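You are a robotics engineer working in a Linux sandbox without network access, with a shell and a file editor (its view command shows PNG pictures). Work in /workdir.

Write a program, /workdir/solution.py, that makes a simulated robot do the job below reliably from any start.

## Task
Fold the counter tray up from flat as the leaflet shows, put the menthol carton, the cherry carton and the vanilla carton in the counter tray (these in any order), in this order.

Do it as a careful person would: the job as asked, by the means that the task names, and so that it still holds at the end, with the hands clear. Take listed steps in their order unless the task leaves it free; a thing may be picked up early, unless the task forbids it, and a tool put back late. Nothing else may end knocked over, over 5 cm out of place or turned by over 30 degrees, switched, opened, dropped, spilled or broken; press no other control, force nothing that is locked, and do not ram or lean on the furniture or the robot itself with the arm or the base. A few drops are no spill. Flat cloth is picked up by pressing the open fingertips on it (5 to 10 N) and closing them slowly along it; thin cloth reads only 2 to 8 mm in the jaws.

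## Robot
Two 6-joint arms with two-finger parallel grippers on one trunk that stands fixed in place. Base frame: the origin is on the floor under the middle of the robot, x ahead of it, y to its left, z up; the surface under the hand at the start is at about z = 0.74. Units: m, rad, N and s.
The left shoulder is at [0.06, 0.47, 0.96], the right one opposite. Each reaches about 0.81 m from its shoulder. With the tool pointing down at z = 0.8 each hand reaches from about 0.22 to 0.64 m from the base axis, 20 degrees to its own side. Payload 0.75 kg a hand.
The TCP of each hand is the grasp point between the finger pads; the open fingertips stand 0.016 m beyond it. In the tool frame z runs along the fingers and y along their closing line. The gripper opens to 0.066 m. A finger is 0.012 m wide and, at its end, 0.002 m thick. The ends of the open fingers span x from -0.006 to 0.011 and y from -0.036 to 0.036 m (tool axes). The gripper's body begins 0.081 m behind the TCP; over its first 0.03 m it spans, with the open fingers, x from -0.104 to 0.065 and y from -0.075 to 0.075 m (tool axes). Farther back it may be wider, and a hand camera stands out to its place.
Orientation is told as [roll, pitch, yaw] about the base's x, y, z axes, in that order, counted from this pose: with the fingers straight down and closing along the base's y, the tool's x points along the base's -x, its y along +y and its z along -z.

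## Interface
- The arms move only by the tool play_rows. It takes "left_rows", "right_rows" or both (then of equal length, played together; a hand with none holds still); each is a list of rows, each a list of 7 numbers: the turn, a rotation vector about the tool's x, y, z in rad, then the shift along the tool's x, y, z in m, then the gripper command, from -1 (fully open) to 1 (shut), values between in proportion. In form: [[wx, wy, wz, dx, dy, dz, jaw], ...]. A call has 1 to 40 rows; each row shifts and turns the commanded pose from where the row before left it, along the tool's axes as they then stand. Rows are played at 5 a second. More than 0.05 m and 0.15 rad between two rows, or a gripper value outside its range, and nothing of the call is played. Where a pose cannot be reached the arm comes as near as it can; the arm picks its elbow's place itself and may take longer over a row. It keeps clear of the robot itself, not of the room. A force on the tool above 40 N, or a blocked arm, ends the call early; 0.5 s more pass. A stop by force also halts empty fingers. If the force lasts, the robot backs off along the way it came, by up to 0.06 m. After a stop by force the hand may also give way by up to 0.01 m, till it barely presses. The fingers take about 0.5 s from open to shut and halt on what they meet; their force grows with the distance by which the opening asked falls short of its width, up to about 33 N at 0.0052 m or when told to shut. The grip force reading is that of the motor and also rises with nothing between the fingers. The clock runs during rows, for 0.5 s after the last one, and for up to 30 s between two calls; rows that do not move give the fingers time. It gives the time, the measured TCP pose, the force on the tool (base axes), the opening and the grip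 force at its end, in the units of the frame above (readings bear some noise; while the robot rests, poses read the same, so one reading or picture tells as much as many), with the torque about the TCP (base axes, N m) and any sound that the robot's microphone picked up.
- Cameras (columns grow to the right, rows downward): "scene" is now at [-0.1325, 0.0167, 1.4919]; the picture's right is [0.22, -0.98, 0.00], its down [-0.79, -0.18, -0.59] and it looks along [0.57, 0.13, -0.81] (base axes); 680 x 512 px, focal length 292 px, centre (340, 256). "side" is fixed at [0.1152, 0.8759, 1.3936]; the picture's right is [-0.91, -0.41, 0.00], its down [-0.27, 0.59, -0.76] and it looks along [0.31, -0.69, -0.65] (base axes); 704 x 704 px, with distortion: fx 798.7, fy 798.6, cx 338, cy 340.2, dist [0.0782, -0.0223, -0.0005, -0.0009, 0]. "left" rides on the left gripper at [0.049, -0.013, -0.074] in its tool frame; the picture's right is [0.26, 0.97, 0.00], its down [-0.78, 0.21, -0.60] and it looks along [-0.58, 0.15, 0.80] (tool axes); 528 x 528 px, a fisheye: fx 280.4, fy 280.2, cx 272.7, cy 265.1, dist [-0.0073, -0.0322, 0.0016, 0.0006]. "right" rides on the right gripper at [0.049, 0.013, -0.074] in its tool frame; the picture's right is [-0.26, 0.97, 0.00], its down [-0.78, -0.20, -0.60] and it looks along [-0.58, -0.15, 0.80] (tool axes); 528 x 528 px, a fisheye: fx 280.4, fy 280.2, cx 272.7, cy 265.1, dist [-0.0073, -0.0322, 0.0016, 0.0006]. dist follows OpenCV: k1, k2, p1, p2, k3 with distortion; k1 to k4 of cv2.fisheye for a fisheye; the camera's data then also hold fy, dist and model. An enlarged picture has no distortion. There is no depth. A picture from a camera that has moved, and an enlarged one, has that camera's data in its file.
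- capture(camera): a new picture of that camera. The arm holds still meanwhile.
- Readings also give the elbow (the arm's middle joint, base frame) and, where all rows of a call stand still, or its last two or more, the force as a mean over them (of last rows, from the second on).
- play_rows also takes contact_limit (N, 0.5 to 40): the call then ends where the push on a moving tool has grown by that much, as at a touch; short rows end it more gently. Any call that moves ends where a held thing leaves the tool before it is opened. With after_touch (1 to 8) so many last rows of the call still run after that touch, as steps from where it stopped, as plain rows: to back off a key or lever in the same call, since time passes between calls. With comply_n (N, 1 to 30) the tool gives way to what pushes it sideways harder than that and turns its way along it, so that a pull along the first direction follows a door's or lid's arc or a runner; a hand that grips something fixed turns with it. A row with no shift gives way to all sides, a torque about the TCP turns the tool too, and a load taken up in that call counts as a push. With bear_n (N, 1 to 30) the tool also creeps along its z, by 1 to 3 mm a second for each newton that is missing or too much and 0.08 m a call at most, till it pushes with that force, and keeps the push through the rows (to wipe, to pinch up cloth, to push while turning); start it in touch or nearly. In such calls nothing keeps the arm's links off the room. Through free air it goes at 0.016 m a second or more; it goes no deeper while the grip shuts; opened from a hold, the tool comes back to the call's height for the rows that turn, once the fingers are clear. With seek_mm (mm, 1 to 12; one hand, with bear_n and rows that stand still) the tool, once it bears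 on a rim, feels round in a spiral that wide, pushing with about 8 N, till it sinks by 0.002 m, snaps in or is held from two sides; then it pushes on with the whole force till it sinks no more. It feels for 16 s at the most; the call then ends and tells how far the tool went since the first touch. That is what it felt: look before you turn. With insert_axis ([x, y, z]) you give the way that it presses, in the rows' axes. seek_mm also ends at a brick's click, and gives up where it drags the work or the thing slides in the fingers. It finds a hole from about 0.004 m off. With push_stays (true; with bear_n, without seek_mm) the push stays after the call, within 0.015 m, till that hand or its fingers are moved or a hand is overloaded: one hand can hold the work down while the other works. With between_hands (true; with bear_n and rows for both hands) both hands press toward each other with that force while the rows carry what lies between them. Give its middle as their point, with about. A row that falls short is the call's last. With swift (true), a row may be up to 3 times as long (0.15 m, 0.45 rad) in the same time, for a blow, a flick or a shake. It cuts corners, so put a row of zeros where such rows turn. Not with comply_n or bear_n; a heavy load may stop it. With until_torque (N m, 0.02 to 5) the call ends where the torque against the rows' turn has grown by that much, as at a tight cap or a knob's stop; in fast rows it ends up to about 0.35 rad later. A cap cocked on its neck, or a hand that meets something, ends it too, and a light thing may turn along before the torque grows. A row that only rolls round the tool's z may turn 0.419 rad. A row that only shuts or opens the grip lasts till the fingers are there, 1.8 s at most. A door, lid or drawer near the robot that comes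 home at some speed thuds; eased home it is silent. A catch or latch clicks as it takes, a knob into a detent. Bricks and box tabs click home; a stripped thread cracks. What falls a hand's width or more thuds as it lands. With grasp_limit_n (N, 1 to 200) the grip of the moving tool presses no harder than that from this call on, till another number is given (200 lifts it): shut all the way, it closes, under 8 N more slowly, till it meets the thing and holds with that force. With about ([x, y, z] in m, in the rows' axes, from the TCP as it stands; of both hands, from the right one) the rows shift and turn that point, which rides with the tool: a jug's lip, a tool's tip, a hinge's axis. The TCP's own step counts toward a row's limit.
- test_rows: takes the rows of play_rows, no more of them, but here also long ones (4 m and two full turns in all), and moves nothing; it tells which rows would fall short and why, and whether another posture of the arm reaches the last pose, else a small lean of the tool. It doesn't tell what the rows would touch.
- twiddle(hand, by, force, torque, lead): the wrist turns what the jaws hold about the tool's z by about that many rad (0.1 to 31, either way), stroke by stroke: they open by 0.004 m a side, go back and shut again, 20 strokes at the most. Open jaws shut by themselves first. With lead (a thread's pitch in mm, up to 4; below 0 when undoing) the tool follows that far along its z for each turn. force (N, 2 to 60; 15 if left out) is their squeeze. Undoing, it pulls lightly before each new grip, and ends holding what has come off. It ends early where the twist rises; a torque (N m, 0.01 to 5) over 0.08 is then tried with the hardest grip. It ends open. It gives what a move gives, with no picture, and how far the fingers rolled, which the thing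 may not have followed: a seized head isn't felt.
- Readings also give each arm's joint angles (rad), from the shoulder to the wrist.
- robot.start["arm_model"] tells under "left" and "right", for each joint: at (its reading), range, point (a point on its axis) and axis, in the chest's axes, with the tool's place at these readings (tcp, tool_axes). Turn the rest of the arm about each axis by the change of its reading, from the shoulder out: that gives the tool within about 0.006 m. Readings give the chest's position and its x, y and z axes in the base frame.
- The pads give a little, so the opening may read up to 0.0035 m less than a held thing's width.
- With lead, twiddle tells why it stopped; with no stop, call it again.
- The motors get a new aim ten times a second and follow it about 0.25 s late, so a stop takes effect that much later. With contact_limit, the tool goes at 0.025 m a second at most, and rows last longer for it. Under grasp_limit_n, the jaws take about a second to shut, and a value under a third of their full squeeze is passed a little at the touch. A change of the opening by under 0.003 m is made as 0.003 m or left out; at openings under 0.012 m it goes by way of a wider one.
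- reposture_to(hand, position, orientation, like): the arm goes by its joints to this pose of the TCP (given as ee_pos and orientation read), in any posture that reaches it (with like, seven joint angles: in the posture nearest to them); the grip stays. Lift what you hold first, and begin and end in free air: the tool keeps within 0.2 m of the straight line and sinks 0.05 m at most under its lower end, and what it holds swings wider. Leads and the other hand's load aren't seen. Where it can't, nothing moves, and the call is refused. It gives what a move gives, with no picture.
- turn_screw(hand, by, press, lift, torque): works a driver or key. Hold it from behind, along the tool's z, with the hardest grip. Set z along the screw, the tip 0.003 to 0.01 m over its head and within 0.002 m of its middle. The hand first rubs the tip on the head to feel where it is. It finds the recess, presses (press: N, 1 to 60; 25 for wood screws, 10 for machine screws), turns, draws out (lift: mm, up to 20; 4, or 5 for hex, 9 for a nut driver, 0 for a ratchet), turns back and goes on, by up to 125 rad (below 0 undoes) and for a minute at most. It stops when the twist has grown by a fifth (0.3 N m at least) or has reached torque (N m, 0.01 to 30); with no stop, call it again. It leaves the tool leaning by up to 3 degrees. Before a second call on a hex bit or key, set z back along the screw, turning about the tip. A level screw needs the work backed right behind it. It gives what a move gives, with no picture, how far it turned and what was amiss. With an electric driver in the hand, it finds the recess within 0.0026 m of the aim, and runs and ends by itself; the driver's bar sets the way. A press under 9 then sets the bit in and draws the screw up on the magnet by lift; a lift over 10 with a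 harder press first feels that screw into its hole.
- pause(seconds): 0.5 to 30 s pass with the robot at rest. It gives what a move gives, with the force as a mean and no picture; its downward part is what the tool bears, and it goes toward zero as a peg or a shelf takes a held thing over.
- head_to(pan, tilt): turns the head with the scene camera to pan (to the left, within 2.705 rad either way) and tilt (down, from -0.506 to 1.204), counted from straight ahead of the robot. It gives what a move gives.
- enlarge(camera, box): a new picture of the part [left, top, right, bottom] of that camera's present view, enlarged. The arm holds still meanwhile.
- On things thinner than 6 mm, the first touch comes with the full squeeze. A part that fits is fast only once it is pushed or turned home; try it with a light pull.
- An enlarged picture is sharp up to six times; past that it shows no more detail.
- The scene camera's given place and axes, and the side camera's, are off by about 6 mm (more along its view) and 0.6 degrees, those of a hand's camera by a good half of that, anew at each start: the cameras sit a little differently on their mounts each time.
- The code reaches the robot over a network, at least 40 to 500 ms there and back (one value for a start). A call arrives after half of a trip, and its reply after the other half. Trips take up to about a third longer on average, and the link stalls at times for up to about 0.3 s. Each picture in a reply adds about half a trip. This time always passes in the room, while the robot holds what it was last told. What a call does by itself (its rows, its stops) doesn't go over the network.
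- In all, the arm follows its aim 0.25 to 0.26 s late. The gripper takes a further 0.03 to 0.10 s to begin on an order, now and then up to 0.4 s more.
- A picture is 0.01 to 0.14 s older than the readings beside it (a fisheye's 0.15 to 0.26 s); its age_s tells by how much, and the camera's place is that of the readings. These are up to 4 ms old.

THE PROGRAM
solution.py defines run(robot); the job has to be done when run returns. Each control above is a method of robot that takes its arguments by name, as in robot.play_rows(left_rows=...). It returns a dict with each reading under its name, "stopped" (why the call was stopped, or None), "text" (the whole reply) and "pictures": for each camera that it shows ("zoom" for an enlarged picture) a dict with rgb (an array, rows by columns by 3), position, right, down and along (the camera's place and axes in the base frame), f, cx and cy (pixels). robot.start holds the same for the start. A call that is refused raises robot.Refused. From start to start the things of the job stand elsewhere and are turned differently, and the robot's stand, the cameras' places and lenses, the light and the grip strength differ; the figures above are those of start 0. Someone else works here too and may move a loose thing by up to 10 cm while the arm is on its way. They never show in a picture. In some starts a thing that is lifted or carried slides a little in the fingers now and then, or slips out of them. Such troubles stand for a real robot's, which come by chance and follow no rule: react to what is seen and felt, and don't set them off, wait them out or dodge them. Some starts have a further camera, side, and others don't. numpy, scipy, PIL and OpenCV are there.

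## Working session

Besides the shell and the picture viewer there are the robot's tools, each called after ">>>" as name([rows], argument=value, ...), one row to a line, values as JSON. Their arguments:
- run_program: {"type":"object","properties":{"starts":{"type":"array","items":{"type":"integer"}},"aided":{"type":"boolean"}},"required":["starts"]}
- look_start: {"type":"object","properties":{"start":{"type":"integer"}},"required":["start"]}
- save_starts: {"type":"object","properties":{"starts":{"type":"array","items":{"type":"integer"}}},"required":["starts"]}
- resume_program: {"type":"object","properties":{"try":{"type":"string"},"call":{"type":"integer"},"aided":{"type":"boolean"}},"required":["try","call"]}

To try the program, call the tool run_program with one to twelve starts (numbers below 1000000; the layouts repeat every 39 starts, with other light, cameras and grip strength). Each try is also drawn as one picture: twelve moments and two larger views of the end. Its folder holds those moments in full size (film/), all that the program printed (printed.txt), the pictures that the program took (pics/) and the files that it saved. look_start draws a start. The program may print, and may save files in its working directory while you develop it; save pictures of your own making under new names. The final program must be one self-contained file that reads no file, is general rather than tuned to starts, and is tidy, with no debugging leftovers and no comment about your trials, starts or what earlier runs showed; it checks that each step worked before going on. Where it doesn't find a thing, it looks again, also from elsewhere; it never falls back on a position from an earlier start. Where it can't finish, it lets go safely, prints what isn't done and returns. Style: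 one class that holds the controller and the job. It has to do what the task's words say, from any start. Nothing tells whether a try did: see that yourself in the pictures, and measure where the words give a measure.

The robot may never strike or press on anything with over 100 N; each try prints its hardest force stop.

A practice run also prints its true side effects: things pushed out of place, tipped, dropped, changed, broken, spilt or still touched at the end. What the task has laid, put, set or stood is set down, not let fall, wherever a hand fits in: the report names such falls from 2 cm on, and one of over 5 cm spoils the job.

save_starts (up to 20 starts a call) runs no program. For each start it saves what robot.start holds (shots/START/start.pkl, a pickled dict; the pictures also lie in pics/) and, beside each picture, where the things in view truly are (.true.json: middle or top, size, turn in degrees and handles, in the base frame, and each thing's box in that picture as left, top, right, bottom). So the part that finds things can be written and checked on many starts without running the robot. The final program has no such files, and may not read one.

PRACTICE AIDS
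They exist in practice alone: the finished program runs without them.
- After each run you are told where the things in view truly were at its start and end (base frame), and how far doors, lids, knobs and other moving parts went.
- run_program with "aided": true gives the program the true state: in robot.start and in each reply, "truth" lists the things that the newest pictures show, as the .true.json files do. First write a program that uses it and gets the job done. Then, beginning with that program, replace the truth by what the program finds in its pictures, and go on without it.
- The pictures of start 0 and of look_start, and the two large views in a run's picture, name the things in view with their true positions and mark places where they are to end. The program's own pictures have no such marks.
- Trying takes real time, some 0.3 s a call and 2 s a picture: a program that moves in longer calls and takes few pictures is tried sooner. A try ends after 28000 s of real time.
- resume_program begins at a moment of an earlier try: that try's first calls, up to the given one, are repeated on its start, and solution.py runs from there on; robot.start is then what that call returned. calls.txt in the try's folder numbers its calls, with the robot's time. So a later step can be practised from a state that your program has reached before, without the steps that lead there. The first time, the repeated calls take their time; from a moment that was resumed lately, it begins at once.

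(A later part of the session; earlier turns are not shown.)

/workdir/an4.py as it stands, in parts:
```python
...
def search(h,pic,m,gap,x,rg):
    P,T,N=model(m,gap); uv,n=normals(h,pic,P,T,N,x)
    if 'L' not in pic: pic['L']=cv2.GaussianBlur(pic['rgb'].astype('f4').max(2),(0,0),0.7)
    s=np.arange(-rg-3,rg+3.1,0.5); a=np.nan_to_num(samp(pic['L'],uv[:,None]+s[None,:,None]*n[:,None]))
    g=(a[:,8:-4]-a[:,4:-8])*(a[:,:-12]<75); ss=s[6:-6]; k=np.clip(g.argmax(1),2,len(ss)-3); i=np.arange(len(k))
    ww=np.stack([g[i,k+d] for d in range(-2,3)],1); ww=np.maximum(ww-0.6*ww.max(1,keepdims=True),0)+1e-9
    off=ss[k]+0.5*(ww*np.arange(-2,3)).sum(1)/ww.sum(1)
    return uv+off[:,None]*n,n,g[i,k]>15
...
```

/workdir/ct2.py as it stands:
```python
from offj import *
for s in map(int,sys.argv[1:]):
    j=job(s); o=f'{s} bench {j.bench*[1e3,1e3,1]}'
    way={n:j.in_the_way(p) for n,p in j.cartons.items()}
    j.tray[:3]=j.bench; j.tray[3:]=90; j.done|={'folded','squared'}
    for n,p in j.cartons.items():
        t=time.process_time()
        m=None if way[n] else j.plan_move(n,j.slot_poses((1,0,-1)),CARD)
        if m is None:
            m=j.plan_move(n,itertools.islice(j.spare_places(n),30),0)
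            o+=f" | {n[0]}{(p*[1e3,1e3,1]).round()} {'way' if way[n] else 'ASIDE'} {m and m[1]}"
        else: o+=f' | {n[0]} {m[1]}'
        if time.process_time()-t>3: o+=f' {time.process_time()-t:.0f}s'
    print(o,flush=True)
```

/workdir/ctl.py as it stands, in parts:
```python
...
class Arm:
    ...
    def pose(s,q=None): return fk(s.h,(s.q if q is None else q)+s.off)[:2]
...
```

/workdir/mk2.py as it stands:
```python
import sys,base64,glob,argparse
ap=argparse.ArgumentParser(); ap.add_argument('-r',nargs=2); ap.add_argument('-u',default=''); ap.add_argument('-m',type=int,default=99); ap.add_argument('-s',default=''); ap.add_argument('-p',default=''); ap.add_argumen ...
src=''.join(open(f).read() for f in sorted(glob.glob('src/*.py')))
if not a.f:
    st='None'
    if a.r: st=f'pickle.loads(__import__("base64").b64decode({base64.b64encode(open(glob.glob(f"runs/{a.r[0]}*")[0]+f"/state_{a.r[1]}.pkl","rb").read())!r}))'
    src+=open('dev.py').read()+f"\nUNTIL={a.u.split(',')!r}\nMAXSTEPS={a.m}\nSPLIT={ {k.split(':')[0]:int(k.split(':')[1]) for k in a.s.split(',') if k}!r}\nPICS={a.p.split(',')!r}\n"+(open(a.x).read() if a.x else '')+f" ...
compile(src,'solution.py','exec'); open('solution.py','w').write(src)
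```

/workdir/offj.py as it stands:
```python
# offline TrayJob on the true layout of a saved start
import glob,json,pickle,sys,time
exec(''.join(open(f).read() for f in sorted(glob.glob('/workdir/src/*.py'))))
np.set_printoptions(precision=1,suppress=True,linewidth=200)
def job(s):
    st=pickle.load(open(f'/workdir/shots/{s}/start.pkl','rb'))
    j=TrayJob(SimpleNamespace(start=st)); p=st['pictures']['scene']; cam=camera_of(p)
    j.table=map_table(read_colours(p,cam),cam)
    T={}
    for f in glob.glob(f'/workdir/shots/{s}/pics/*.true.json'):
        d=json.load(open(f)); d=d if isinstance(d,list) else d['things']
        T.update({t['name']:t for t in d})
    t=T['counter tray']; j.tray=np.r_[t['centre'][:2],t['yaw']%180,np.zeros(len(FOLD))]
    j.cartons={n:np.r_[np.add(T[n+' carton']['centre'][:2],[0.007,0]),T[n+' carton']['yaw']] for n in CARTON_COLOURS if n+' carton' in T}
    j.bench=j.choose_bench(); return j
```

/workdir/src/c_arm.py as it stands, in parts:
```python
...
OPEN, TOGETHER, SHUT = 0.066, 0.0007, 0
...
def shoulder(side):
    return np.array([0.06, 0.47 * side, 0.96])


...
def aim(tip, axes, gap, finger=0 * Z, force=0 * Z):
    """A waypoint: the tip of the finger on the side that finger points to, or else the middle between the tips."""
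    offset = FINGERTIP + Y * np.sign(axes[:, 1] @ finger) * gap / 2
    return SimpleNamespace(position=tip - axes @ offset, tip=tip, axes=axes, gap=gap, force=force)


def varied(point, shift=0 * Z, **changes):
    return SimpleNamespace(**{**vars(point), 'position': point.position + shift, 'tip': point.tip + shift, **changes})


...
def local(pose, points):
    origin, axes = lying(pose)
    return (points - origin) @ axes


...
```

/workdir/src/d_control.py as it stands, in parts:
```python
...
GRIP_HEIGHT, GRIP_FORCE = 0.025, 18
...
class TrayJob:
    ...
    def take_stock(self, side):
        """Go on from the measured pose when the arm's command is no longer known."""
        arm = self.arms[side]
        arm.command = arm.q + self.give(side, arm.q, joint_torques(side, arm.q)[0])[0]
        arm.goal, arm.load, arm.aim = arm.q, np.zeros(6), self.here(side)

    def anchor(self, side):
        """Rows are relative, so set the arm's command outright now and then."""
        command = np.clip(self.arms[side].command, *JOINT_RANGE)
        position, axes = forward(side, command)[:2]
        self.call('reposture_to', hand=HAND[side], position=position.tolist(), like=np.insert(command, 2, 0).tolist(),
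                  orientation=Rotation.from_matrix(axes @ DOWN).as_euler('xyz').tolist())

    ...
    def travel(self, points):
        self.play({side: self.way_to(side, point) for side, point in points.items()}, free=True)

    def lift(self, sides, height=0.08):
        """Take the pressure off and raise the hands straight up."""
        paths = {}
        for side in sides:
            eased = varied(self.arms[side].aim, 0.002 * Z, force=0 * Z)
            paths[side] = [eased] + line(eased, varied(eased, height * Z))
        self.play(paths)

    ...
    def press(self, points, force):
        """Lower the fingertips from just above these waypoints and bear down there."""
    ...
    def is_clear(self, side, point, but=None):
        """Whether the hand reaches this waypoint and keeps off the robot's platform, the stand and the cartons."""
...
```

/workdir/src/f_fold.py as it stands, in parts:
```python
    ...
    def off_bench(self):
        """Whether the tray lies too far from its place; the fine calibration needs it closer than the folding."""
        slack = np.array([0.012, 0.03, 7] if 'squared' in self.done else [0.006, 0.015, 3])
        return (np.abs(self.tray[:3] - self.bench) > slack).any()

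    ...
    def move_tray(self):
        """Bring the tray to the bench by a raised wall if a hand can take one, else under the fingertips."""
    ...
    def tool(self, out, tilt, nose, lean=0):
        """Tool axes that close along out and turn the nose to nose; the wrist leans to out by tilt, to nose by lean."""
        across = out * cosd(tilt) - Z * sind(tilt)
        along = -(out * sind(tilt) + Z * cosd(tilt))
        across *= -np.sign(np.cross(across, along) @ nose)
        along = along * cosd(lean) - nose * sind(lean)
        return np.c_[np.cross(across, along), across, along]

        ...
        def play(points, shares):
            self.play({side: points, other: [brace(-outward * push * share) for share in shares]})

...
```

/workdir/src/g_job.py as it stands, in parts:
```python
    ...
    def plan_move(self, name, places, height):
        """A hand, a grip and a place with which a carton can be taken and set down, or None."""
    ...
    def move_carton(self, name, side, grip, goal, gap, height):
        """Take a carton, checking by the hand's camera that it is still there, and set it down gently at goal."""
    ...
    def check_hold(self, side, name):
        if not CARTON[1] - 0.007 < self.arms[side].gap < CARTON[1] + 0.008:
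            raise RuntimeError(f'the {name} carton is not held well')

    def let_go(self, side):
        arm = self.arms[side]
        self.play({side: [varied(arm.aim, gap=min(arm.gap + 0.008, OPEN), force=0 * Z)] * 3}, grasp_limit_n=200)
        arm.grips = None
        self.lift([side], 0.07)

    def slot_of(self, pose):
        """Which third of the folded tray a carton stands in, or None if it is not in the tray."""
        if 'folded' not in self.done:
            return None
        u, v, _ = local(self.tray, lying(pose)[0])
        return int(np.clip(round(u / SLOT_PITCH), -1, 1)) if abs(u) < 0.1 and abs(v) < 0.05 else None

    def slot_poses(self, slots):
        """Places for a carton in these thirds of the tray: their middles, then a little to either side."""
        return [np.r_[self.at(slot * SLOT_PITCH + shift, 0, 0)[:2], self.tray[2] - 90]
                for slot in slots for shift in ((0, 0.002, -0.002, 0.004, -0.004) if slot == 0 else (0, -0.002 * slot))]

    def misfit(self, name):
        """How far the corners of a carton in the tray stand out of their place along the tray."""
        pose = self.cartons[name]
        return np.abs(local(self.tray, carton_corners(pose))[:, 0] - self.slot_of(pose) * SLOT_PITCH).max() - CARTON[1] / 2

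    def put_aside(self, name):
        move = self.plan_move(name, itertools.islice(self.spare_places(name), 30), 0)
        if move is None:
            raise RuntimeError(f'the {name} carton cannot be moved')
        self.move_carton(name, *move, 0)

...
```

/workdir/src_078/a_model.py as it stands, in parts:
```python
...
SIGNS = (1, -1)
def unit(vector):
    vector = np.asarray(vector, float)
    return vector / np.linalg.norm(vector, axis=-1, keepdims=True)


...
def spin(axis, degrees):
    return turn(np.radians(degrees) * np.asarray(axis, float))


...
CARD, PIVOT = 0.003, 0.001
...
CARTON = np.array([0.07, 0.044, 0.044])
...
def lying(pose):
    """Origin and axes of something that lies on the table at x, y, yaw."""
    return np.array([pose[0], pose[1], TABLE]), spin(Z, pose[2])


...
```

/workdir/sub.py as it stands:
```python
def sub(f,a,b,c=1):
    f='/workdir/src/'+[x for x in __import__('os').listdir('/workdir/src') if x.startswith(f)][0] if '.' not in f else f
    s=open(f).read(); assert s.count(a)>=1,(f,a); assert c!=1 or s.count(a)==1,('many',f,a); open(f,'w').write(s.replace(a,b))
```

```bash
cd /workdir; cp -r src src_084; cat > ed8.py <<'E'
from sub import sub
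sub('b_', """CARTON_COLOURS = {'menthol': lambda green, blue: (green > 0.08) & (blue < -0.03),
                  'cherry': lambda green, blue: (green < -0.12) & (blue > -0.03),
                  'vanilla': lambda green, blue: (np.abs(green + 0.03) < 0.06) & (blue < -0.1)}""",
"""CARTON_COLOURS = {'menthol': lambda green, blue: (green > 0.06) & (blue < 0.015 - 0.2 * green),
                  'cherry': lambda green, blue: (green < -0.08) & (blue > -0.03),
                  'vanilla': lambda green, blue: (np.abs(green + 0.03) < 0.06) & (blue < -0.08)}""")
sub('d_', """            asked = {side: min(asked[side] + force - self.arms[side].push, force + 12) for side in points}
""", """            for side in points:
                asked[side] = min(asked[side] + max(force - self.arms[side].push, 0), force + 12)
""")
sub('d_', """        for side in SIGNS:
            self.take_stock(side)
        row = re.search(r'stopped in row (\\d+)', reply['text'])
        carrying = any(arm.grips == 'carton' for arm in self.arms.values())
        if carrying or not row or 'left the tool' not in str(reply['stopped']):
            raise RuntimeError(f'the move was stopped ({reply["stopped"] or "out of reach"})')
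        for side in SIGNS:
            self.anchor(side)
""", """        for side in SIGNS:
            self.take_stock(side)
        for side in SIGNS:
            self.anchor(side)
        row = re.search(r'stopped in row (\\d+)', reply['text'])
        carrying = any(arm.grips == 'carton' for arm in self.arms.values())
        if carrying or not row or 'left the tool' not in str(reply['stopped']):
            raise RuntimeError(f'the move was stopped ({reply["stopped"] or "out of reach"})')
""")
sub('d_', """        self.cartons, self.unseen = {}, []
""", """        self.cartons, self.unseen = {}, []
        self.missed, self.dropped = set(), set()  # cartons that a hand's camera did not find, or that left the hand
""")
sub('f_', """            return (abs(pose[0] - 0.39) + abs(pose[1]) / 2 + abs(pose[2] - 90) / 1000
                    + 2 * max(0.05 - gap, 0) + 20 * max(0.02 - gap, 0) + 4 * max(0.265 - near[:, 0].min(), 0)""",
"""            return (abs(pose[0] - 0.395) + abs(pose[1]) / 2 + abs(pose[2] - 90) / 1000
                    + 2 * max(0.05 - gap, 0) + 20 * max(0.02 - gap, 0) + 4 * max(0.265 - near[:, 0].min(), 0)""")
sub('f_', """    def pin_far_wall(self, side, u, others=None):
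        def point(lean, z=0.):""", """    def lifting_hand(self):
        \"\"\"The hand on whose side the blank's near edge leaves more room before the robot's body.\"\"\"
        return 1 if self.tray[2] < 86 else -1

    def pin_far_wall(self, side, others):
        u = 0.01 * side

        def point(lean, z=0.):""")
sub('f_', """        side, other, u = -1, 1, -0.06
        self.loose.add(('wall', -1))
""", """        side = self.lifting_hand()
        other, u = -side, 0.06 * side
        self.loose.add(('wall', -1))
""")
sub('f_', "self.pin_far_wall(other, 0.01, {side: beside", "self.pin_far_wall(other, {side: beside")
sub('f_', "outward, gap = self.way(-0.11, 1), arm.gap", "outward, gap = self.way(0.11 * side, 1), arm.gap")
sub('f_', """        side, other, u = -1, 1, -0.06
        start =""", """        side = self.lifting_hand()
        other, u = -side, 0.06 * side
        start =""")
sub('f_', "self.pin_far_wall(other, 0.01, {side: varied", "self.pin_far_wall(other, {side: varied")
sub('g_', """        if seen is None or np.linalg.norm(seen[:2] - pose[:2]) > 0.025:
            raise RuntimeError(f'the {name} carton is not where it was')
""", """        if seen is None and name in self.missed:
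            seen = pose.copy()
        if seen is None or np.linalg.norm(seen[:2] - pose[:2]) > 0.025:
            self.missed.add(name)
            raise RuntimeError(f'the {name} carton is not where it was')
        self.missed.discard(name)
""")
sub('g_', """gap=SHUT)] * 3}, grasp_limit_n=GRIP_FORCE)
        arm.grips = 'carton'
        self.check_hold(side, name)
""", """gap=SHUT)] * 6}, grasp_limit_n=GRIP_FORCE)
        arm.grips = 'carton'
        self.check_hold(side, name)
        self.dropped.add(name)
""")
sub('g_', """        self.let_go(side)
        self.cartons[name] = goal
""", """        self.check_hold(side, name)
        self.let_go(side)
        self.cartons[name] = goal
        self.dropped.discard(name)
""")
sub('g_', """        if move is None:
            raise RuntimeError(f'the {name} carton cannot be moved')
        self.move_carton(name, *move, 0)
""", """        return self.draw_near(name) if move is None else self.move_carton(name, *move, 0)

    def draw_near(self, name):
        \"\"\"Slide a carton that no hand can take towards a shoulder, under the fingertips.\"\"\"
        top = lying(self.cartons[name])[0] + Z * CARTON[2]
        others = [pose for key, pose in self.cartons.items() if key != name]

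        def has_room(point):
            return ((np.abs(local(self.tray, point.tip)[:2]) > (0.17, 0.115)).any()
                    and all(np.linalg.norm(pose[:2] - point.tip[:2]) > 0.075 for pose in others))

        for lean, veer, side in itertools.product((20, 30, 40, 50, 58), (0, 30, -30, 60, -60), SIGNS):
            toward = unit((shoulder(side) - top) * [1, 1, 0])
            axes = spin(np.cross(Z, toward), lean) @ self.tool(np.cross(Z, toward), 0, -toward)
            way = spin(Z, veer) @ toward
            path = [aim(top + k * way, axes, TOGETHER) for k in np.arange(-0.006, 0.07, 0.008)]
            if (all(self.is_clear(side, point, name) for point in path + [varied(path[0], 0.06 * Z)])
                    and all(map(has_room, path[4:]))):
                self.travel({side: varied(path[0], 0.04 * Z)})
                self.press({side: path[0]}, 10)
                hold = self.arms[side].aim
                self.play({side: [varied(hold, point.tip - path[0].tip, force=hold.force + 3 * way) for point in path]})
                return self.lift([side], 0.05)
        raise RuntimeError(f'the {name} carton cannot be moved')
""")
sub('g_', """        moves = [(name, free)] + [(key, [slot]) for slot, key in taken.items() if self.misfit(key) > 0.005]
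        for key, slots in moves + [(key, free) for slot, key in taken.items() if slot == 0]:
            move = self.plan_move(key, self.slot_poses(slots), CARD)
            if move is not None:
                return self.move_carton(key, *move, CARD)
        return self.move_tray() if self.off_bench() and self.tries[self.put_in, name] % 2 else self.put_aside(name)
""", """        moves, attempt = [(name, free)], self.tries[self.put_in, name]
        if attempt > 2 and attempt % 2:
            moves += [(key, [slot]) for slot, key in taken.items() if self.misfit(key) > 0.005]
            moves += [(key, free) for slot, key in taken.items() if slot == 0]
        for key, slots in moves:
            move = self.plan_move(key, self.slot_poses(slots), CARD)
            if move is not None:
                return self.move_carton(key, *move, CARD)
        if self.slot_of(self.cartons[name]) is not None:
            return self.dropped.discard(name)
        return self.move_tray() if attempt > 2 and self.off_bench() else self.put_aside(name)
""")
sub('g_', """            if self.slot_of(self.cartons[name]) is None:
                return self.put_in, name
""", """            if self.slot_of(self.cartons[name]) is None or name in self.dropped:
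                return self.put_in, name
""")
E
python3 ed8.py && python3 mk2.py -r 080_start13 521 && grep -n "^MARK\|^STEP" runs/080_start13/log.txt | sed -n '/MARK 50/,/MARK 55/p'; (python3 ct2.py 26 14 1 32 36 8 17) | sed 's/\.//g; s/  */ /g; s/, /,/g' | cut -c1-30
```

```text
415:MARK 503
417:STEP 508 t=1222 real=827 ('put_in', 'menthol')
428:MARK 521
431:STEP 526 t=1261 real=845 ('put_in', 'cherry')
442:MARK 539
445:STEP 544 t=1294 real=859 ('put_in', 'cherry')
456:MARK 557
26 bench [390 60 74] | m (0,0,
14 bench [385 0 94] | m[443 20
1 bench [395 0 90] | m (0,0,0)
32 bench [395 0 82] | m (0,0,0
36 bench [395 0 90] | m[ 453 2
8 bench [395 0 90] | m (0,0,0)
17 bench [415 0 90] | m (180,-
```

>>> resume_program(try="080_start13", call=521, aided=true)

```text
start 13: the program ran to its end; ended at 1395 s after 69 calls; force stops 0; side effects: none; picture: runs/085_start13/film.png
truly, at the start (base frame, m): counter tray middle [0.386, 0.096, 0.741], turned -97.0 degrees; menthol carton middle [0.632, 0.387, 0.762], turned 39.0 degrees; counter tray inside top [0.39, 0.095, 0.743], turned -97.0 degrees; cherry carton middle [0.66, -0.123, 0.762], turned 148.0 degrees; vanilla carton middle [0.45, -0.188, 0.762], turned -56.0 degrees; counter tray right wall top middle [0.363, -0.075, 0.741], turned to 0.0 degrees (shut 90.0, open 0.0); counter tray right inner wall middle [0.359, -0.104, 0.741], turned to 0.0 degrees (shut 90.0, open 0.0); counter tray right outer wall middle [0.367, -0.046, 0.741], turned to 0.0 degrees (shut 90.0, open 0.0); counter tray right front ear middle [0.281, -0.031, 0.741], turned to 0.0 degrees (shut 90.0, open 0.0); counter tray right back ear middle [0.454, -0.054, 0.741], turned to 0.0 degrees (shut 90.0, open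 0.0); counter tray left front ear middle [0.318, 0.245, 0.741], turned to 0.0 degrees (shut 90.0, open 0.0); counter tray front wall middle [0.298, 0.107, 0.741], turned to 0.0 degrees (shut 90.0, open 0.0); counter tray left outer wall middle [0.404, 0.237, 0.741], turned to 0.0 degrees (shut 90.0, open 0.0); counter tray left wall top middle [0.408, 0.267, 0.741], turned to 0.0 degrees (shut 90.0, open 0.0); counter tray left inner wall middle [0.412, 0.296, 0.741], turned to 0.0 degrees (shut 90.0, open 0.0); counter tray back wall middle [0.473, 0.084, 0.741], turned to 0.0 degrees (shut 90.0, open 0.0)
truly, at the end (base frame, m): counter tray middle [0.383, -0.002, 0.741], turned -94.0 degrees; menthol carton middle [0.388, 0.064, 0.765], turned -5.0 degrees; counter tray inside top [0.387, -0.003, 0.743], turned -94.0 degrees; cherry carton middle [0.379, -0.066, 0.765], turned -4.0 degrees; vanilla carton middle [0.382, -0.002, 0.765], turned -4.0 degrees; counter tray left wall top middle [0.391, 0.11, 0.794], turned to 91.9 degrees (shut 90.0, open 0.0); counter tray right wall top middle [0.375, -0.115, 0.795], turned to 90.4 degrees (shut 90.0, open 0.0); counter tray left outer wall middle [0.391, 0.113, 0.768], turned to 89.5 degrees (shut 90.0, open 0.0); counter tray left front ear middle [0.356, 0.112, 0.767], turned to 89.5 degrees (shut 90.0, open 0.0); counter tray left inner wall middle [0.391, 0.106, 0.768], turned to 87.3 degrees (shut 90.0, open 0.0); counter tray right outer wall middle [0.375, -0.118, 0.768], turned to 89.5 degrees (shut 90.0, open 0.0); counter tray left back ear middle [0.425, 0.108, 0.767], turned to 89.5 degrees (shut 90.0, open 0.0); counter tray right back ear middle [0.409, -0.117, 0.767], turned to 89.5 degrees (shut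 90.0, open 0.0); counter tray right front ear middle [0.34, -0.112, 0.767], turned to 89.5 degrees (shut 90.0, open 0.0); counter tray right inner wall middle [0.375, -0.111, 0.768], turned to 88.8 degrees (shut 90.0, open 0.0)
truly, parts that move: counter tray right wall top turns from 90 (shut) to 0 (open) degrees: 0 at the start, 0 to 99.5 on the way, 90.4 at the end; counter tray right inner wall turns from 90 (shut) to 0 (open) degrees: 0 at the start, -0.1 to 109.9 on the way, 88.8 at the end; counter tray right outer wall turns from 90 (shut) to 0 (open) degrees: 0 at the start, -2 to 90.4 on the way, 89.5 at the end; counter tray right front ear turns from 90 (shut) to 0 (open) degrees: 0 at the start, -58.9 to 162.6 on the way, 89.5 at the end; counter tray right back ear turns from 90 (shut) to 0 (open) degrees: 0 at the start, -31.4 to 166.3 on the way, 89.5 at the end; counter tray left front ear turns from 90 (shut) to 0 (open) degrees: 0 at the start, -58.9 to 160.7 on the way, 89.5 at the end; counter tray front wall turns from 90 (shut) to 0 (open) degrees: 0 at the start, -0.1 to 155.3 on the way, 89.4 at the end; counter tray left outer wall turns from 90 (shut) to 0 (open) degrees: 0 at the start, -0.1 to 90.4 on the way, 89.5 at the end
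```

```bash
cd /workdir; cut -c1-125 runs/085_start13/log.txt | grep -v 'LOOK\|look\|travel<' | sed 's/(38.*//' | head -50
```

```text
MARK 521
  cartons m(401,73,174) c(673,-111,147) v(536,-269,2) unseen [] stand [74.6 -0.8 77.  40. ] bench [390.   0.  90.]
STEP 526 t=1261 real=4 ('put_in', 'cherry')
  528 press<draw_near r@[-96,-294,57] e[-0.3 -0.7 -1.1] F[0,1,2] g0 
  529 press<draw_near r@[-96,-294,48] e[ 0.2 -1.6  1.7] F[-3,-1,5] g0 
  530 press<draw_near r@[-98,-294,50] e[-0.2 -0.2 -0.2] F[9,5,9] g0 
  531 draw_near<put_aside r@[-138,-234,50] e[ 0.8 -0.1 -0.4] F[12,8,3] g0 
  532 lift<draw_near r@[-138,-234,102] e[-0.6 -1.1 -2.9] F[-2,-1,-6] g0 
MARK 532
  cartons m(401,73,174) c(611,-147,148) v(536,-269,2) unseen [] stand [74.6 -0.8 77.  40. ] bench [390.   0.  90.]
STEP 537 t=1283 real=11 ('put_in', 'cherry')
  541 go<move_carton r@[-140,-226,65] e[0.1 0.1 0.2] F[4,2,3] g66 
  542 go<move_carton r@[-140,-226,25] e[-0.4 -1.9 -3.4] F[1,1,2] g66 
  543 move_carton<put_aside r@[-140,-226,25] e[-0.1 -1.8 -4.1] F[6,3,5] g45 
  544 move_carton<put_aside r@[-333,-39,43] e[-1.   0.7 -3. ] F[9,4,-6] g45 
  545 go<move_carton r@[-333,-39,33] e[ 0.6 -0.1 -0.2] F[1,0,2] g45 
  546 go<move_carton r@[-333,-39,19] e[ 0.1 -1.2  2. ] F[2,1,11] g45 
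  547 let_go<move_carton r@[-333,-39,19] e[-1.  -2.6 -1.2] F[-1,-1,3] g53 
  548 lift<let_go r@[-333,-39,91] e[-0.6 -1.2 -0.3] F[-2,0,-4] g53 
MARK 548
  cartons m(401,73,174) c(413,-329,2) v(536,-269,2) unseen [] stand [74.6 -0.8 77.  40. ] bench [390.   0.  90.]
STEP 553 t=1316 real=23 ('put_in', 'cherry')
  557 go<move_carton r@[-334,-41,65] e[ 0.2 -0.3  1.5] F[2,1,5] g66 
  558 go<move_carton r@[-334,-41,25] e[1.1 0.7 0.1] F[3,1,3] g66 
  559 move_carton<put_in r@[-334,-41,25] e[ 0.7  0.  -1.6] F[1,0,4] g43 
  560 move_carton<put_in r@[-64,0,100] e[-0.8 -1.1 -1.6] F[-9,-12,-1] g43 
  562 go<move_carton r@[-64,0,95] e[-0.5  1.2 -0.7] F[-9,-11,0] g43 
  563 go<move_carton r@[-64,0,38] e[0.9 0.8 1.3] F[2,3,2] g43 
  564 go<move_carton r@[-64,0,24] e[1.  0.2 1.3] F[2,3,5] g43 
  565 let_go<move_carton r@[-64,0,24] e[-0.  -1.3 -1.8] F[0,-1,2] g51 
  566 lift<let_go r@[-64,0,96] e[1.4 0.5 2.8] F[-2,-1,-6] g51 
MARK 566
  cartons m(401,73,174) c(396,-60,178) v(536,-269,2) unseen [] stand [74.6 -0.8 77.  40.4] bench [390.   0.  90.]
STEP 571 t=1350 real=37 ('put_in', 'vanilla')
  575 go<move_carton r@[-267,-157,65] e[-0.3 -0.1 -1.4] F[2,0,3] g66 
  576 go<move_carton r@[-267,-157,25] e[-0.4 -0.3  0.6] F[4,1,4] g66 
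  577 move_carton<put_in r@[-267,-157,25] e[-1.6 -0.3 -2.9] F[-1,-2,3] g43 
  579 move_carton<put_in r@[0,0,100] e[-0.1 -0.6  0. ] F[-12,-16,-2] g43 
  581 go<move_carton r@[0,0,95] e[-0.1  0.3 -0.4] F[3,3,4] g43 
  582 go<move_carton r@[0,0,37] e[-0.3  0.1 -1.4] F[1,1,2] g43 
  583 go<move_carton r@[0,0,23] e[-0.1  0.7  1.5] F[2,4,5] g43 
  584 let_go<move_carton r@[0,0,23] e[0.  1.1 0.7] F[2,4,3] g51 
  585 lift<let_go r@[0,0,95] e[-0.1  0.2  2.5] F[-1,-3,-5] g51 
MARK 585
  cartons m(401,73,174) c(396,-60,179) v(396,6,176) unseen [] stand [74.6 -0.8 77.  40. ] bench [390.   0.  90.]
STEP 590 t=1393 real=54 None
```

View /workdir/runs/085_start13/film.png

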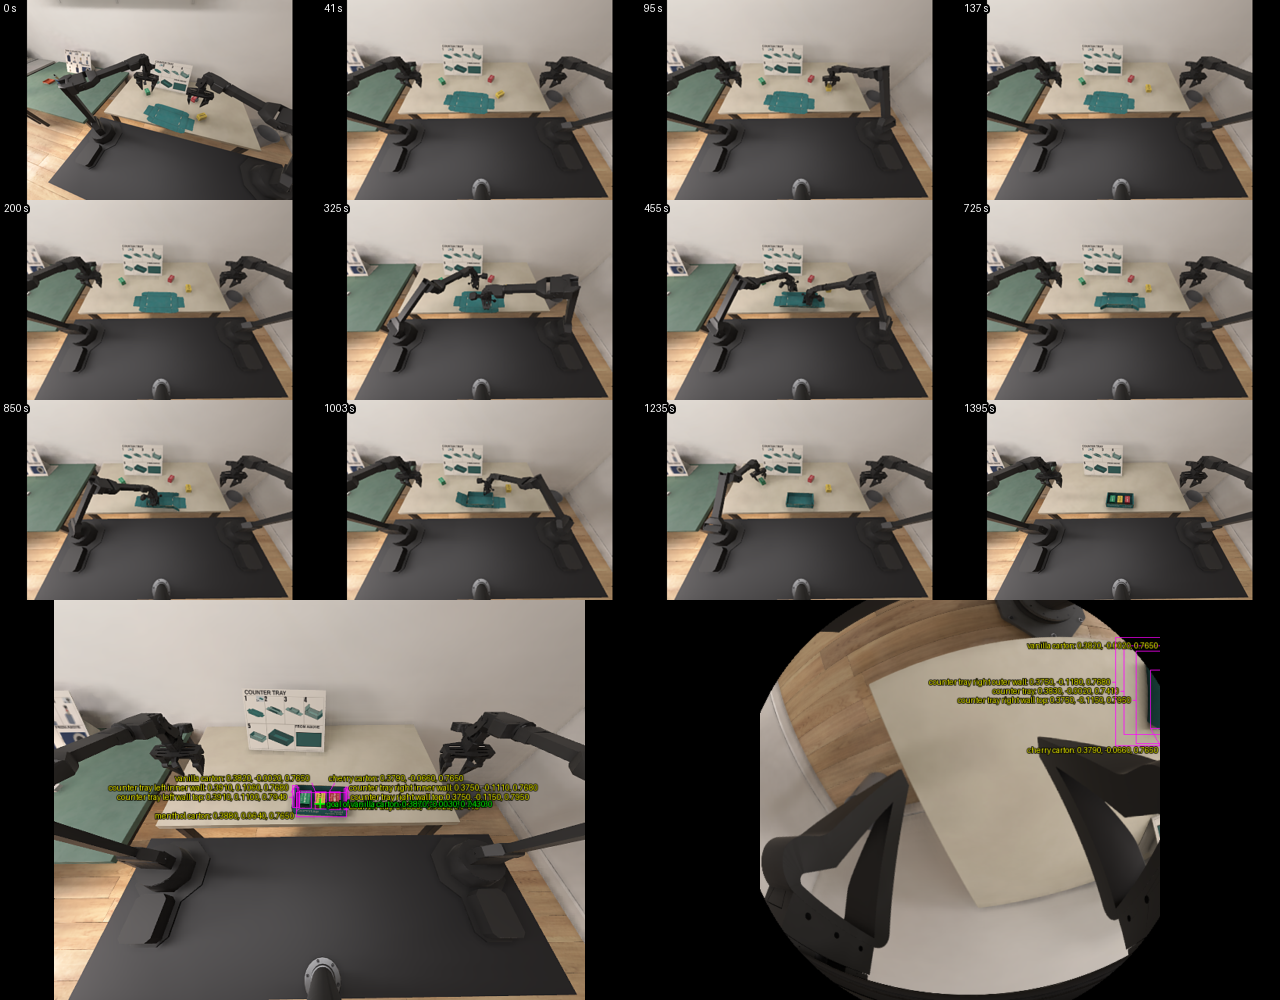

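```bash
cd /workdir; python3 mk2.py -r 080_start19 398 -u put_in -m 8 -s push_home:3
```

```text
(no output)
```

>>> resume_program(try="080_start19", call=398, aided=true)

```text
start 19: the program ran to its end; ended at 1186 s after 155 calls; force stops 0; side effects: none; picture: runs/086_start19/film.png
truly, at the start (base frame, m): counter tray middle [0.452, -0.035, 0.741], turned 62.0 degrees; menthol carton middle [0.651, 0.206, 0.762], turned 151.0 degrees; counter tray inside top [0.448, -0.033, 0.743], turned 62.0 degrees; cherry carton middle [0.616, -0.38, 0.762], turned 114.0 degrees; vanilla carton middle [0.37, -0.341, 0.762], turned 62.0 degrees; counter tray back wall middle [0.374, 0.006, 0.741], turned to 0.0 degrees (shut 90.0, open 0.0); counter tray right back ear middle [0.44, 0.129, 0.741], turned to 0.0 degrees (shut 90.0, open 0.0); counter tray left inner wall middle [0.358, -0.214, 0.741], turned to 0.0 degrees (shut 90.0, open 0.0); counter tray right outer wall middle [0.518, 0.091, 0.741], turned to 0.0 degrees (shut 90.0, open 0.0); counter tray left wall top middle [0.371, -0.188, 0.741], turned to 0.0 degrees (shut 90.0, open 0.0); counter tray left back ear middle [0.31, -0.118, 0.741], turned to 0.0 degrees (shut 90.0, open 0.0); counter tray left front ear middle [0.464, -0.199, 0.741], turned to 0.0 degrees (shut 90.0, open 0.0); counter tray right wall top middle [0.532, 0.117, 0.741], turned to 0.0 degrees (shut 90.0, open 0.0); counter tray left outer wall middle [0.385, -0.161, 0.741], turned to 0.0 degrees (shut 90.0, open 0.0); counter tray right inner wall middle [0.546, 0.143, 0.741], turned to 0.0 degrees (shut 90.0, open 0.0); counter tray front wall middle [0.53, -0.076, 0.741], turned to 0.0 degrees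 (shut 90.0, open 0.0)
truly, at the end (base frame, m): counter tray middle [0.392, 0.002, 0.741], turned 89.0 degrees; menthol carton middle [0.651, 0.206, 0.762], turned 151.0 degrees; counter tray inside top [0.388, 0.002, 0.743], turned 89.0 degrees; cherry carton middle [0.616, -0.38, 0.762], turned 114.0 degrees; vanilla carton middle [0.37, -0.341, 0.762], turned 62.0 degrees; counter tray right wall top middle [0.393, 0.114, 0.795], turned to 89.7 degrees (shut 90.0, open 0.0); counter tray left wall top middle [0.39, -0.111, 0.795], turned to 90.4 degrees (shut 90.0, open 0.0); counter tray right outer wall middle [0.393, 0.118, 0.768], turned to 89.5 degrees (shut 90.0, open 0.0); counter tray right back ear middle [0.359, 0.115, 0.767], turned to 89.5 degrees (shut 90.0, open 0.0); counter tray left outer wall middle [0.39, -0.114, 0.768], turned to 89.5 degrees (shut 90.0, open 0.0); counter tray left back ear middle [0.356, -0.11, 0.767], turned to 89.5 degrees (shut 90.0, open 0.0); counter tray right inner wall middle [0.393, 0.111, 0.769], turned to 89.5 degrees (shut 90.0, open 0.0); counter tray left inner wall middle [0.39, -0.107, 0.768], turned to 88.8 degrees (shut 90.0, open 0.0); counter tray right front ear middle [0.428, 0.114, 0.767], turned to 89.5 degrees (shut 90.0, open 0.0); counter tray left front ear middle [0.425, -0.111, 0.767], turned to 89.5 degrees (shut 90.0, open 0.0)
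truly, parts that move: counter tray back wall turns from 90 (shut) to 0 (open) degrees: 0 at the start, 0 to 153.7 on the way, 89.3 at the end; counter tray right back ear turns from 90 (shut) to 0 (open) degrees: 0 at the start, -54.1 to 161 on the way, 89.5 at the end; counter tray left inner wall turns from 90 (shut) to 0 (open) degrees: 0 at the start, -0.1 to 109.9 on the way, 88.8 at the end; counter tray right outer wall turns from 90 (shut) to 0 (open) degrees: 0 at the start, -0.8 to 90.4 on the way, 89.5 at the end; counter tray left wall top turns from 90 (shut) to 0 (open) degrees: 0 at the start, -0.1 to 99.5 on the way, 90.4 at the end; counter tray left back ear turns from 90 (shut) to 0 (open) degrees: 0 at the start, -54.1 to 163.3 on the way, 89.5 at the end; counter tray left front ear turns from 90 (shut) to 0 (open) degrees: 0 at the start, -43.2 to 168.3 on the way, 89.5 at the end; counter tray right wall top turns from 90 (shut) to 0 (open) degrees: 0 at the start, -0.3 to 99.4 on the way, 89.7 at the end
```

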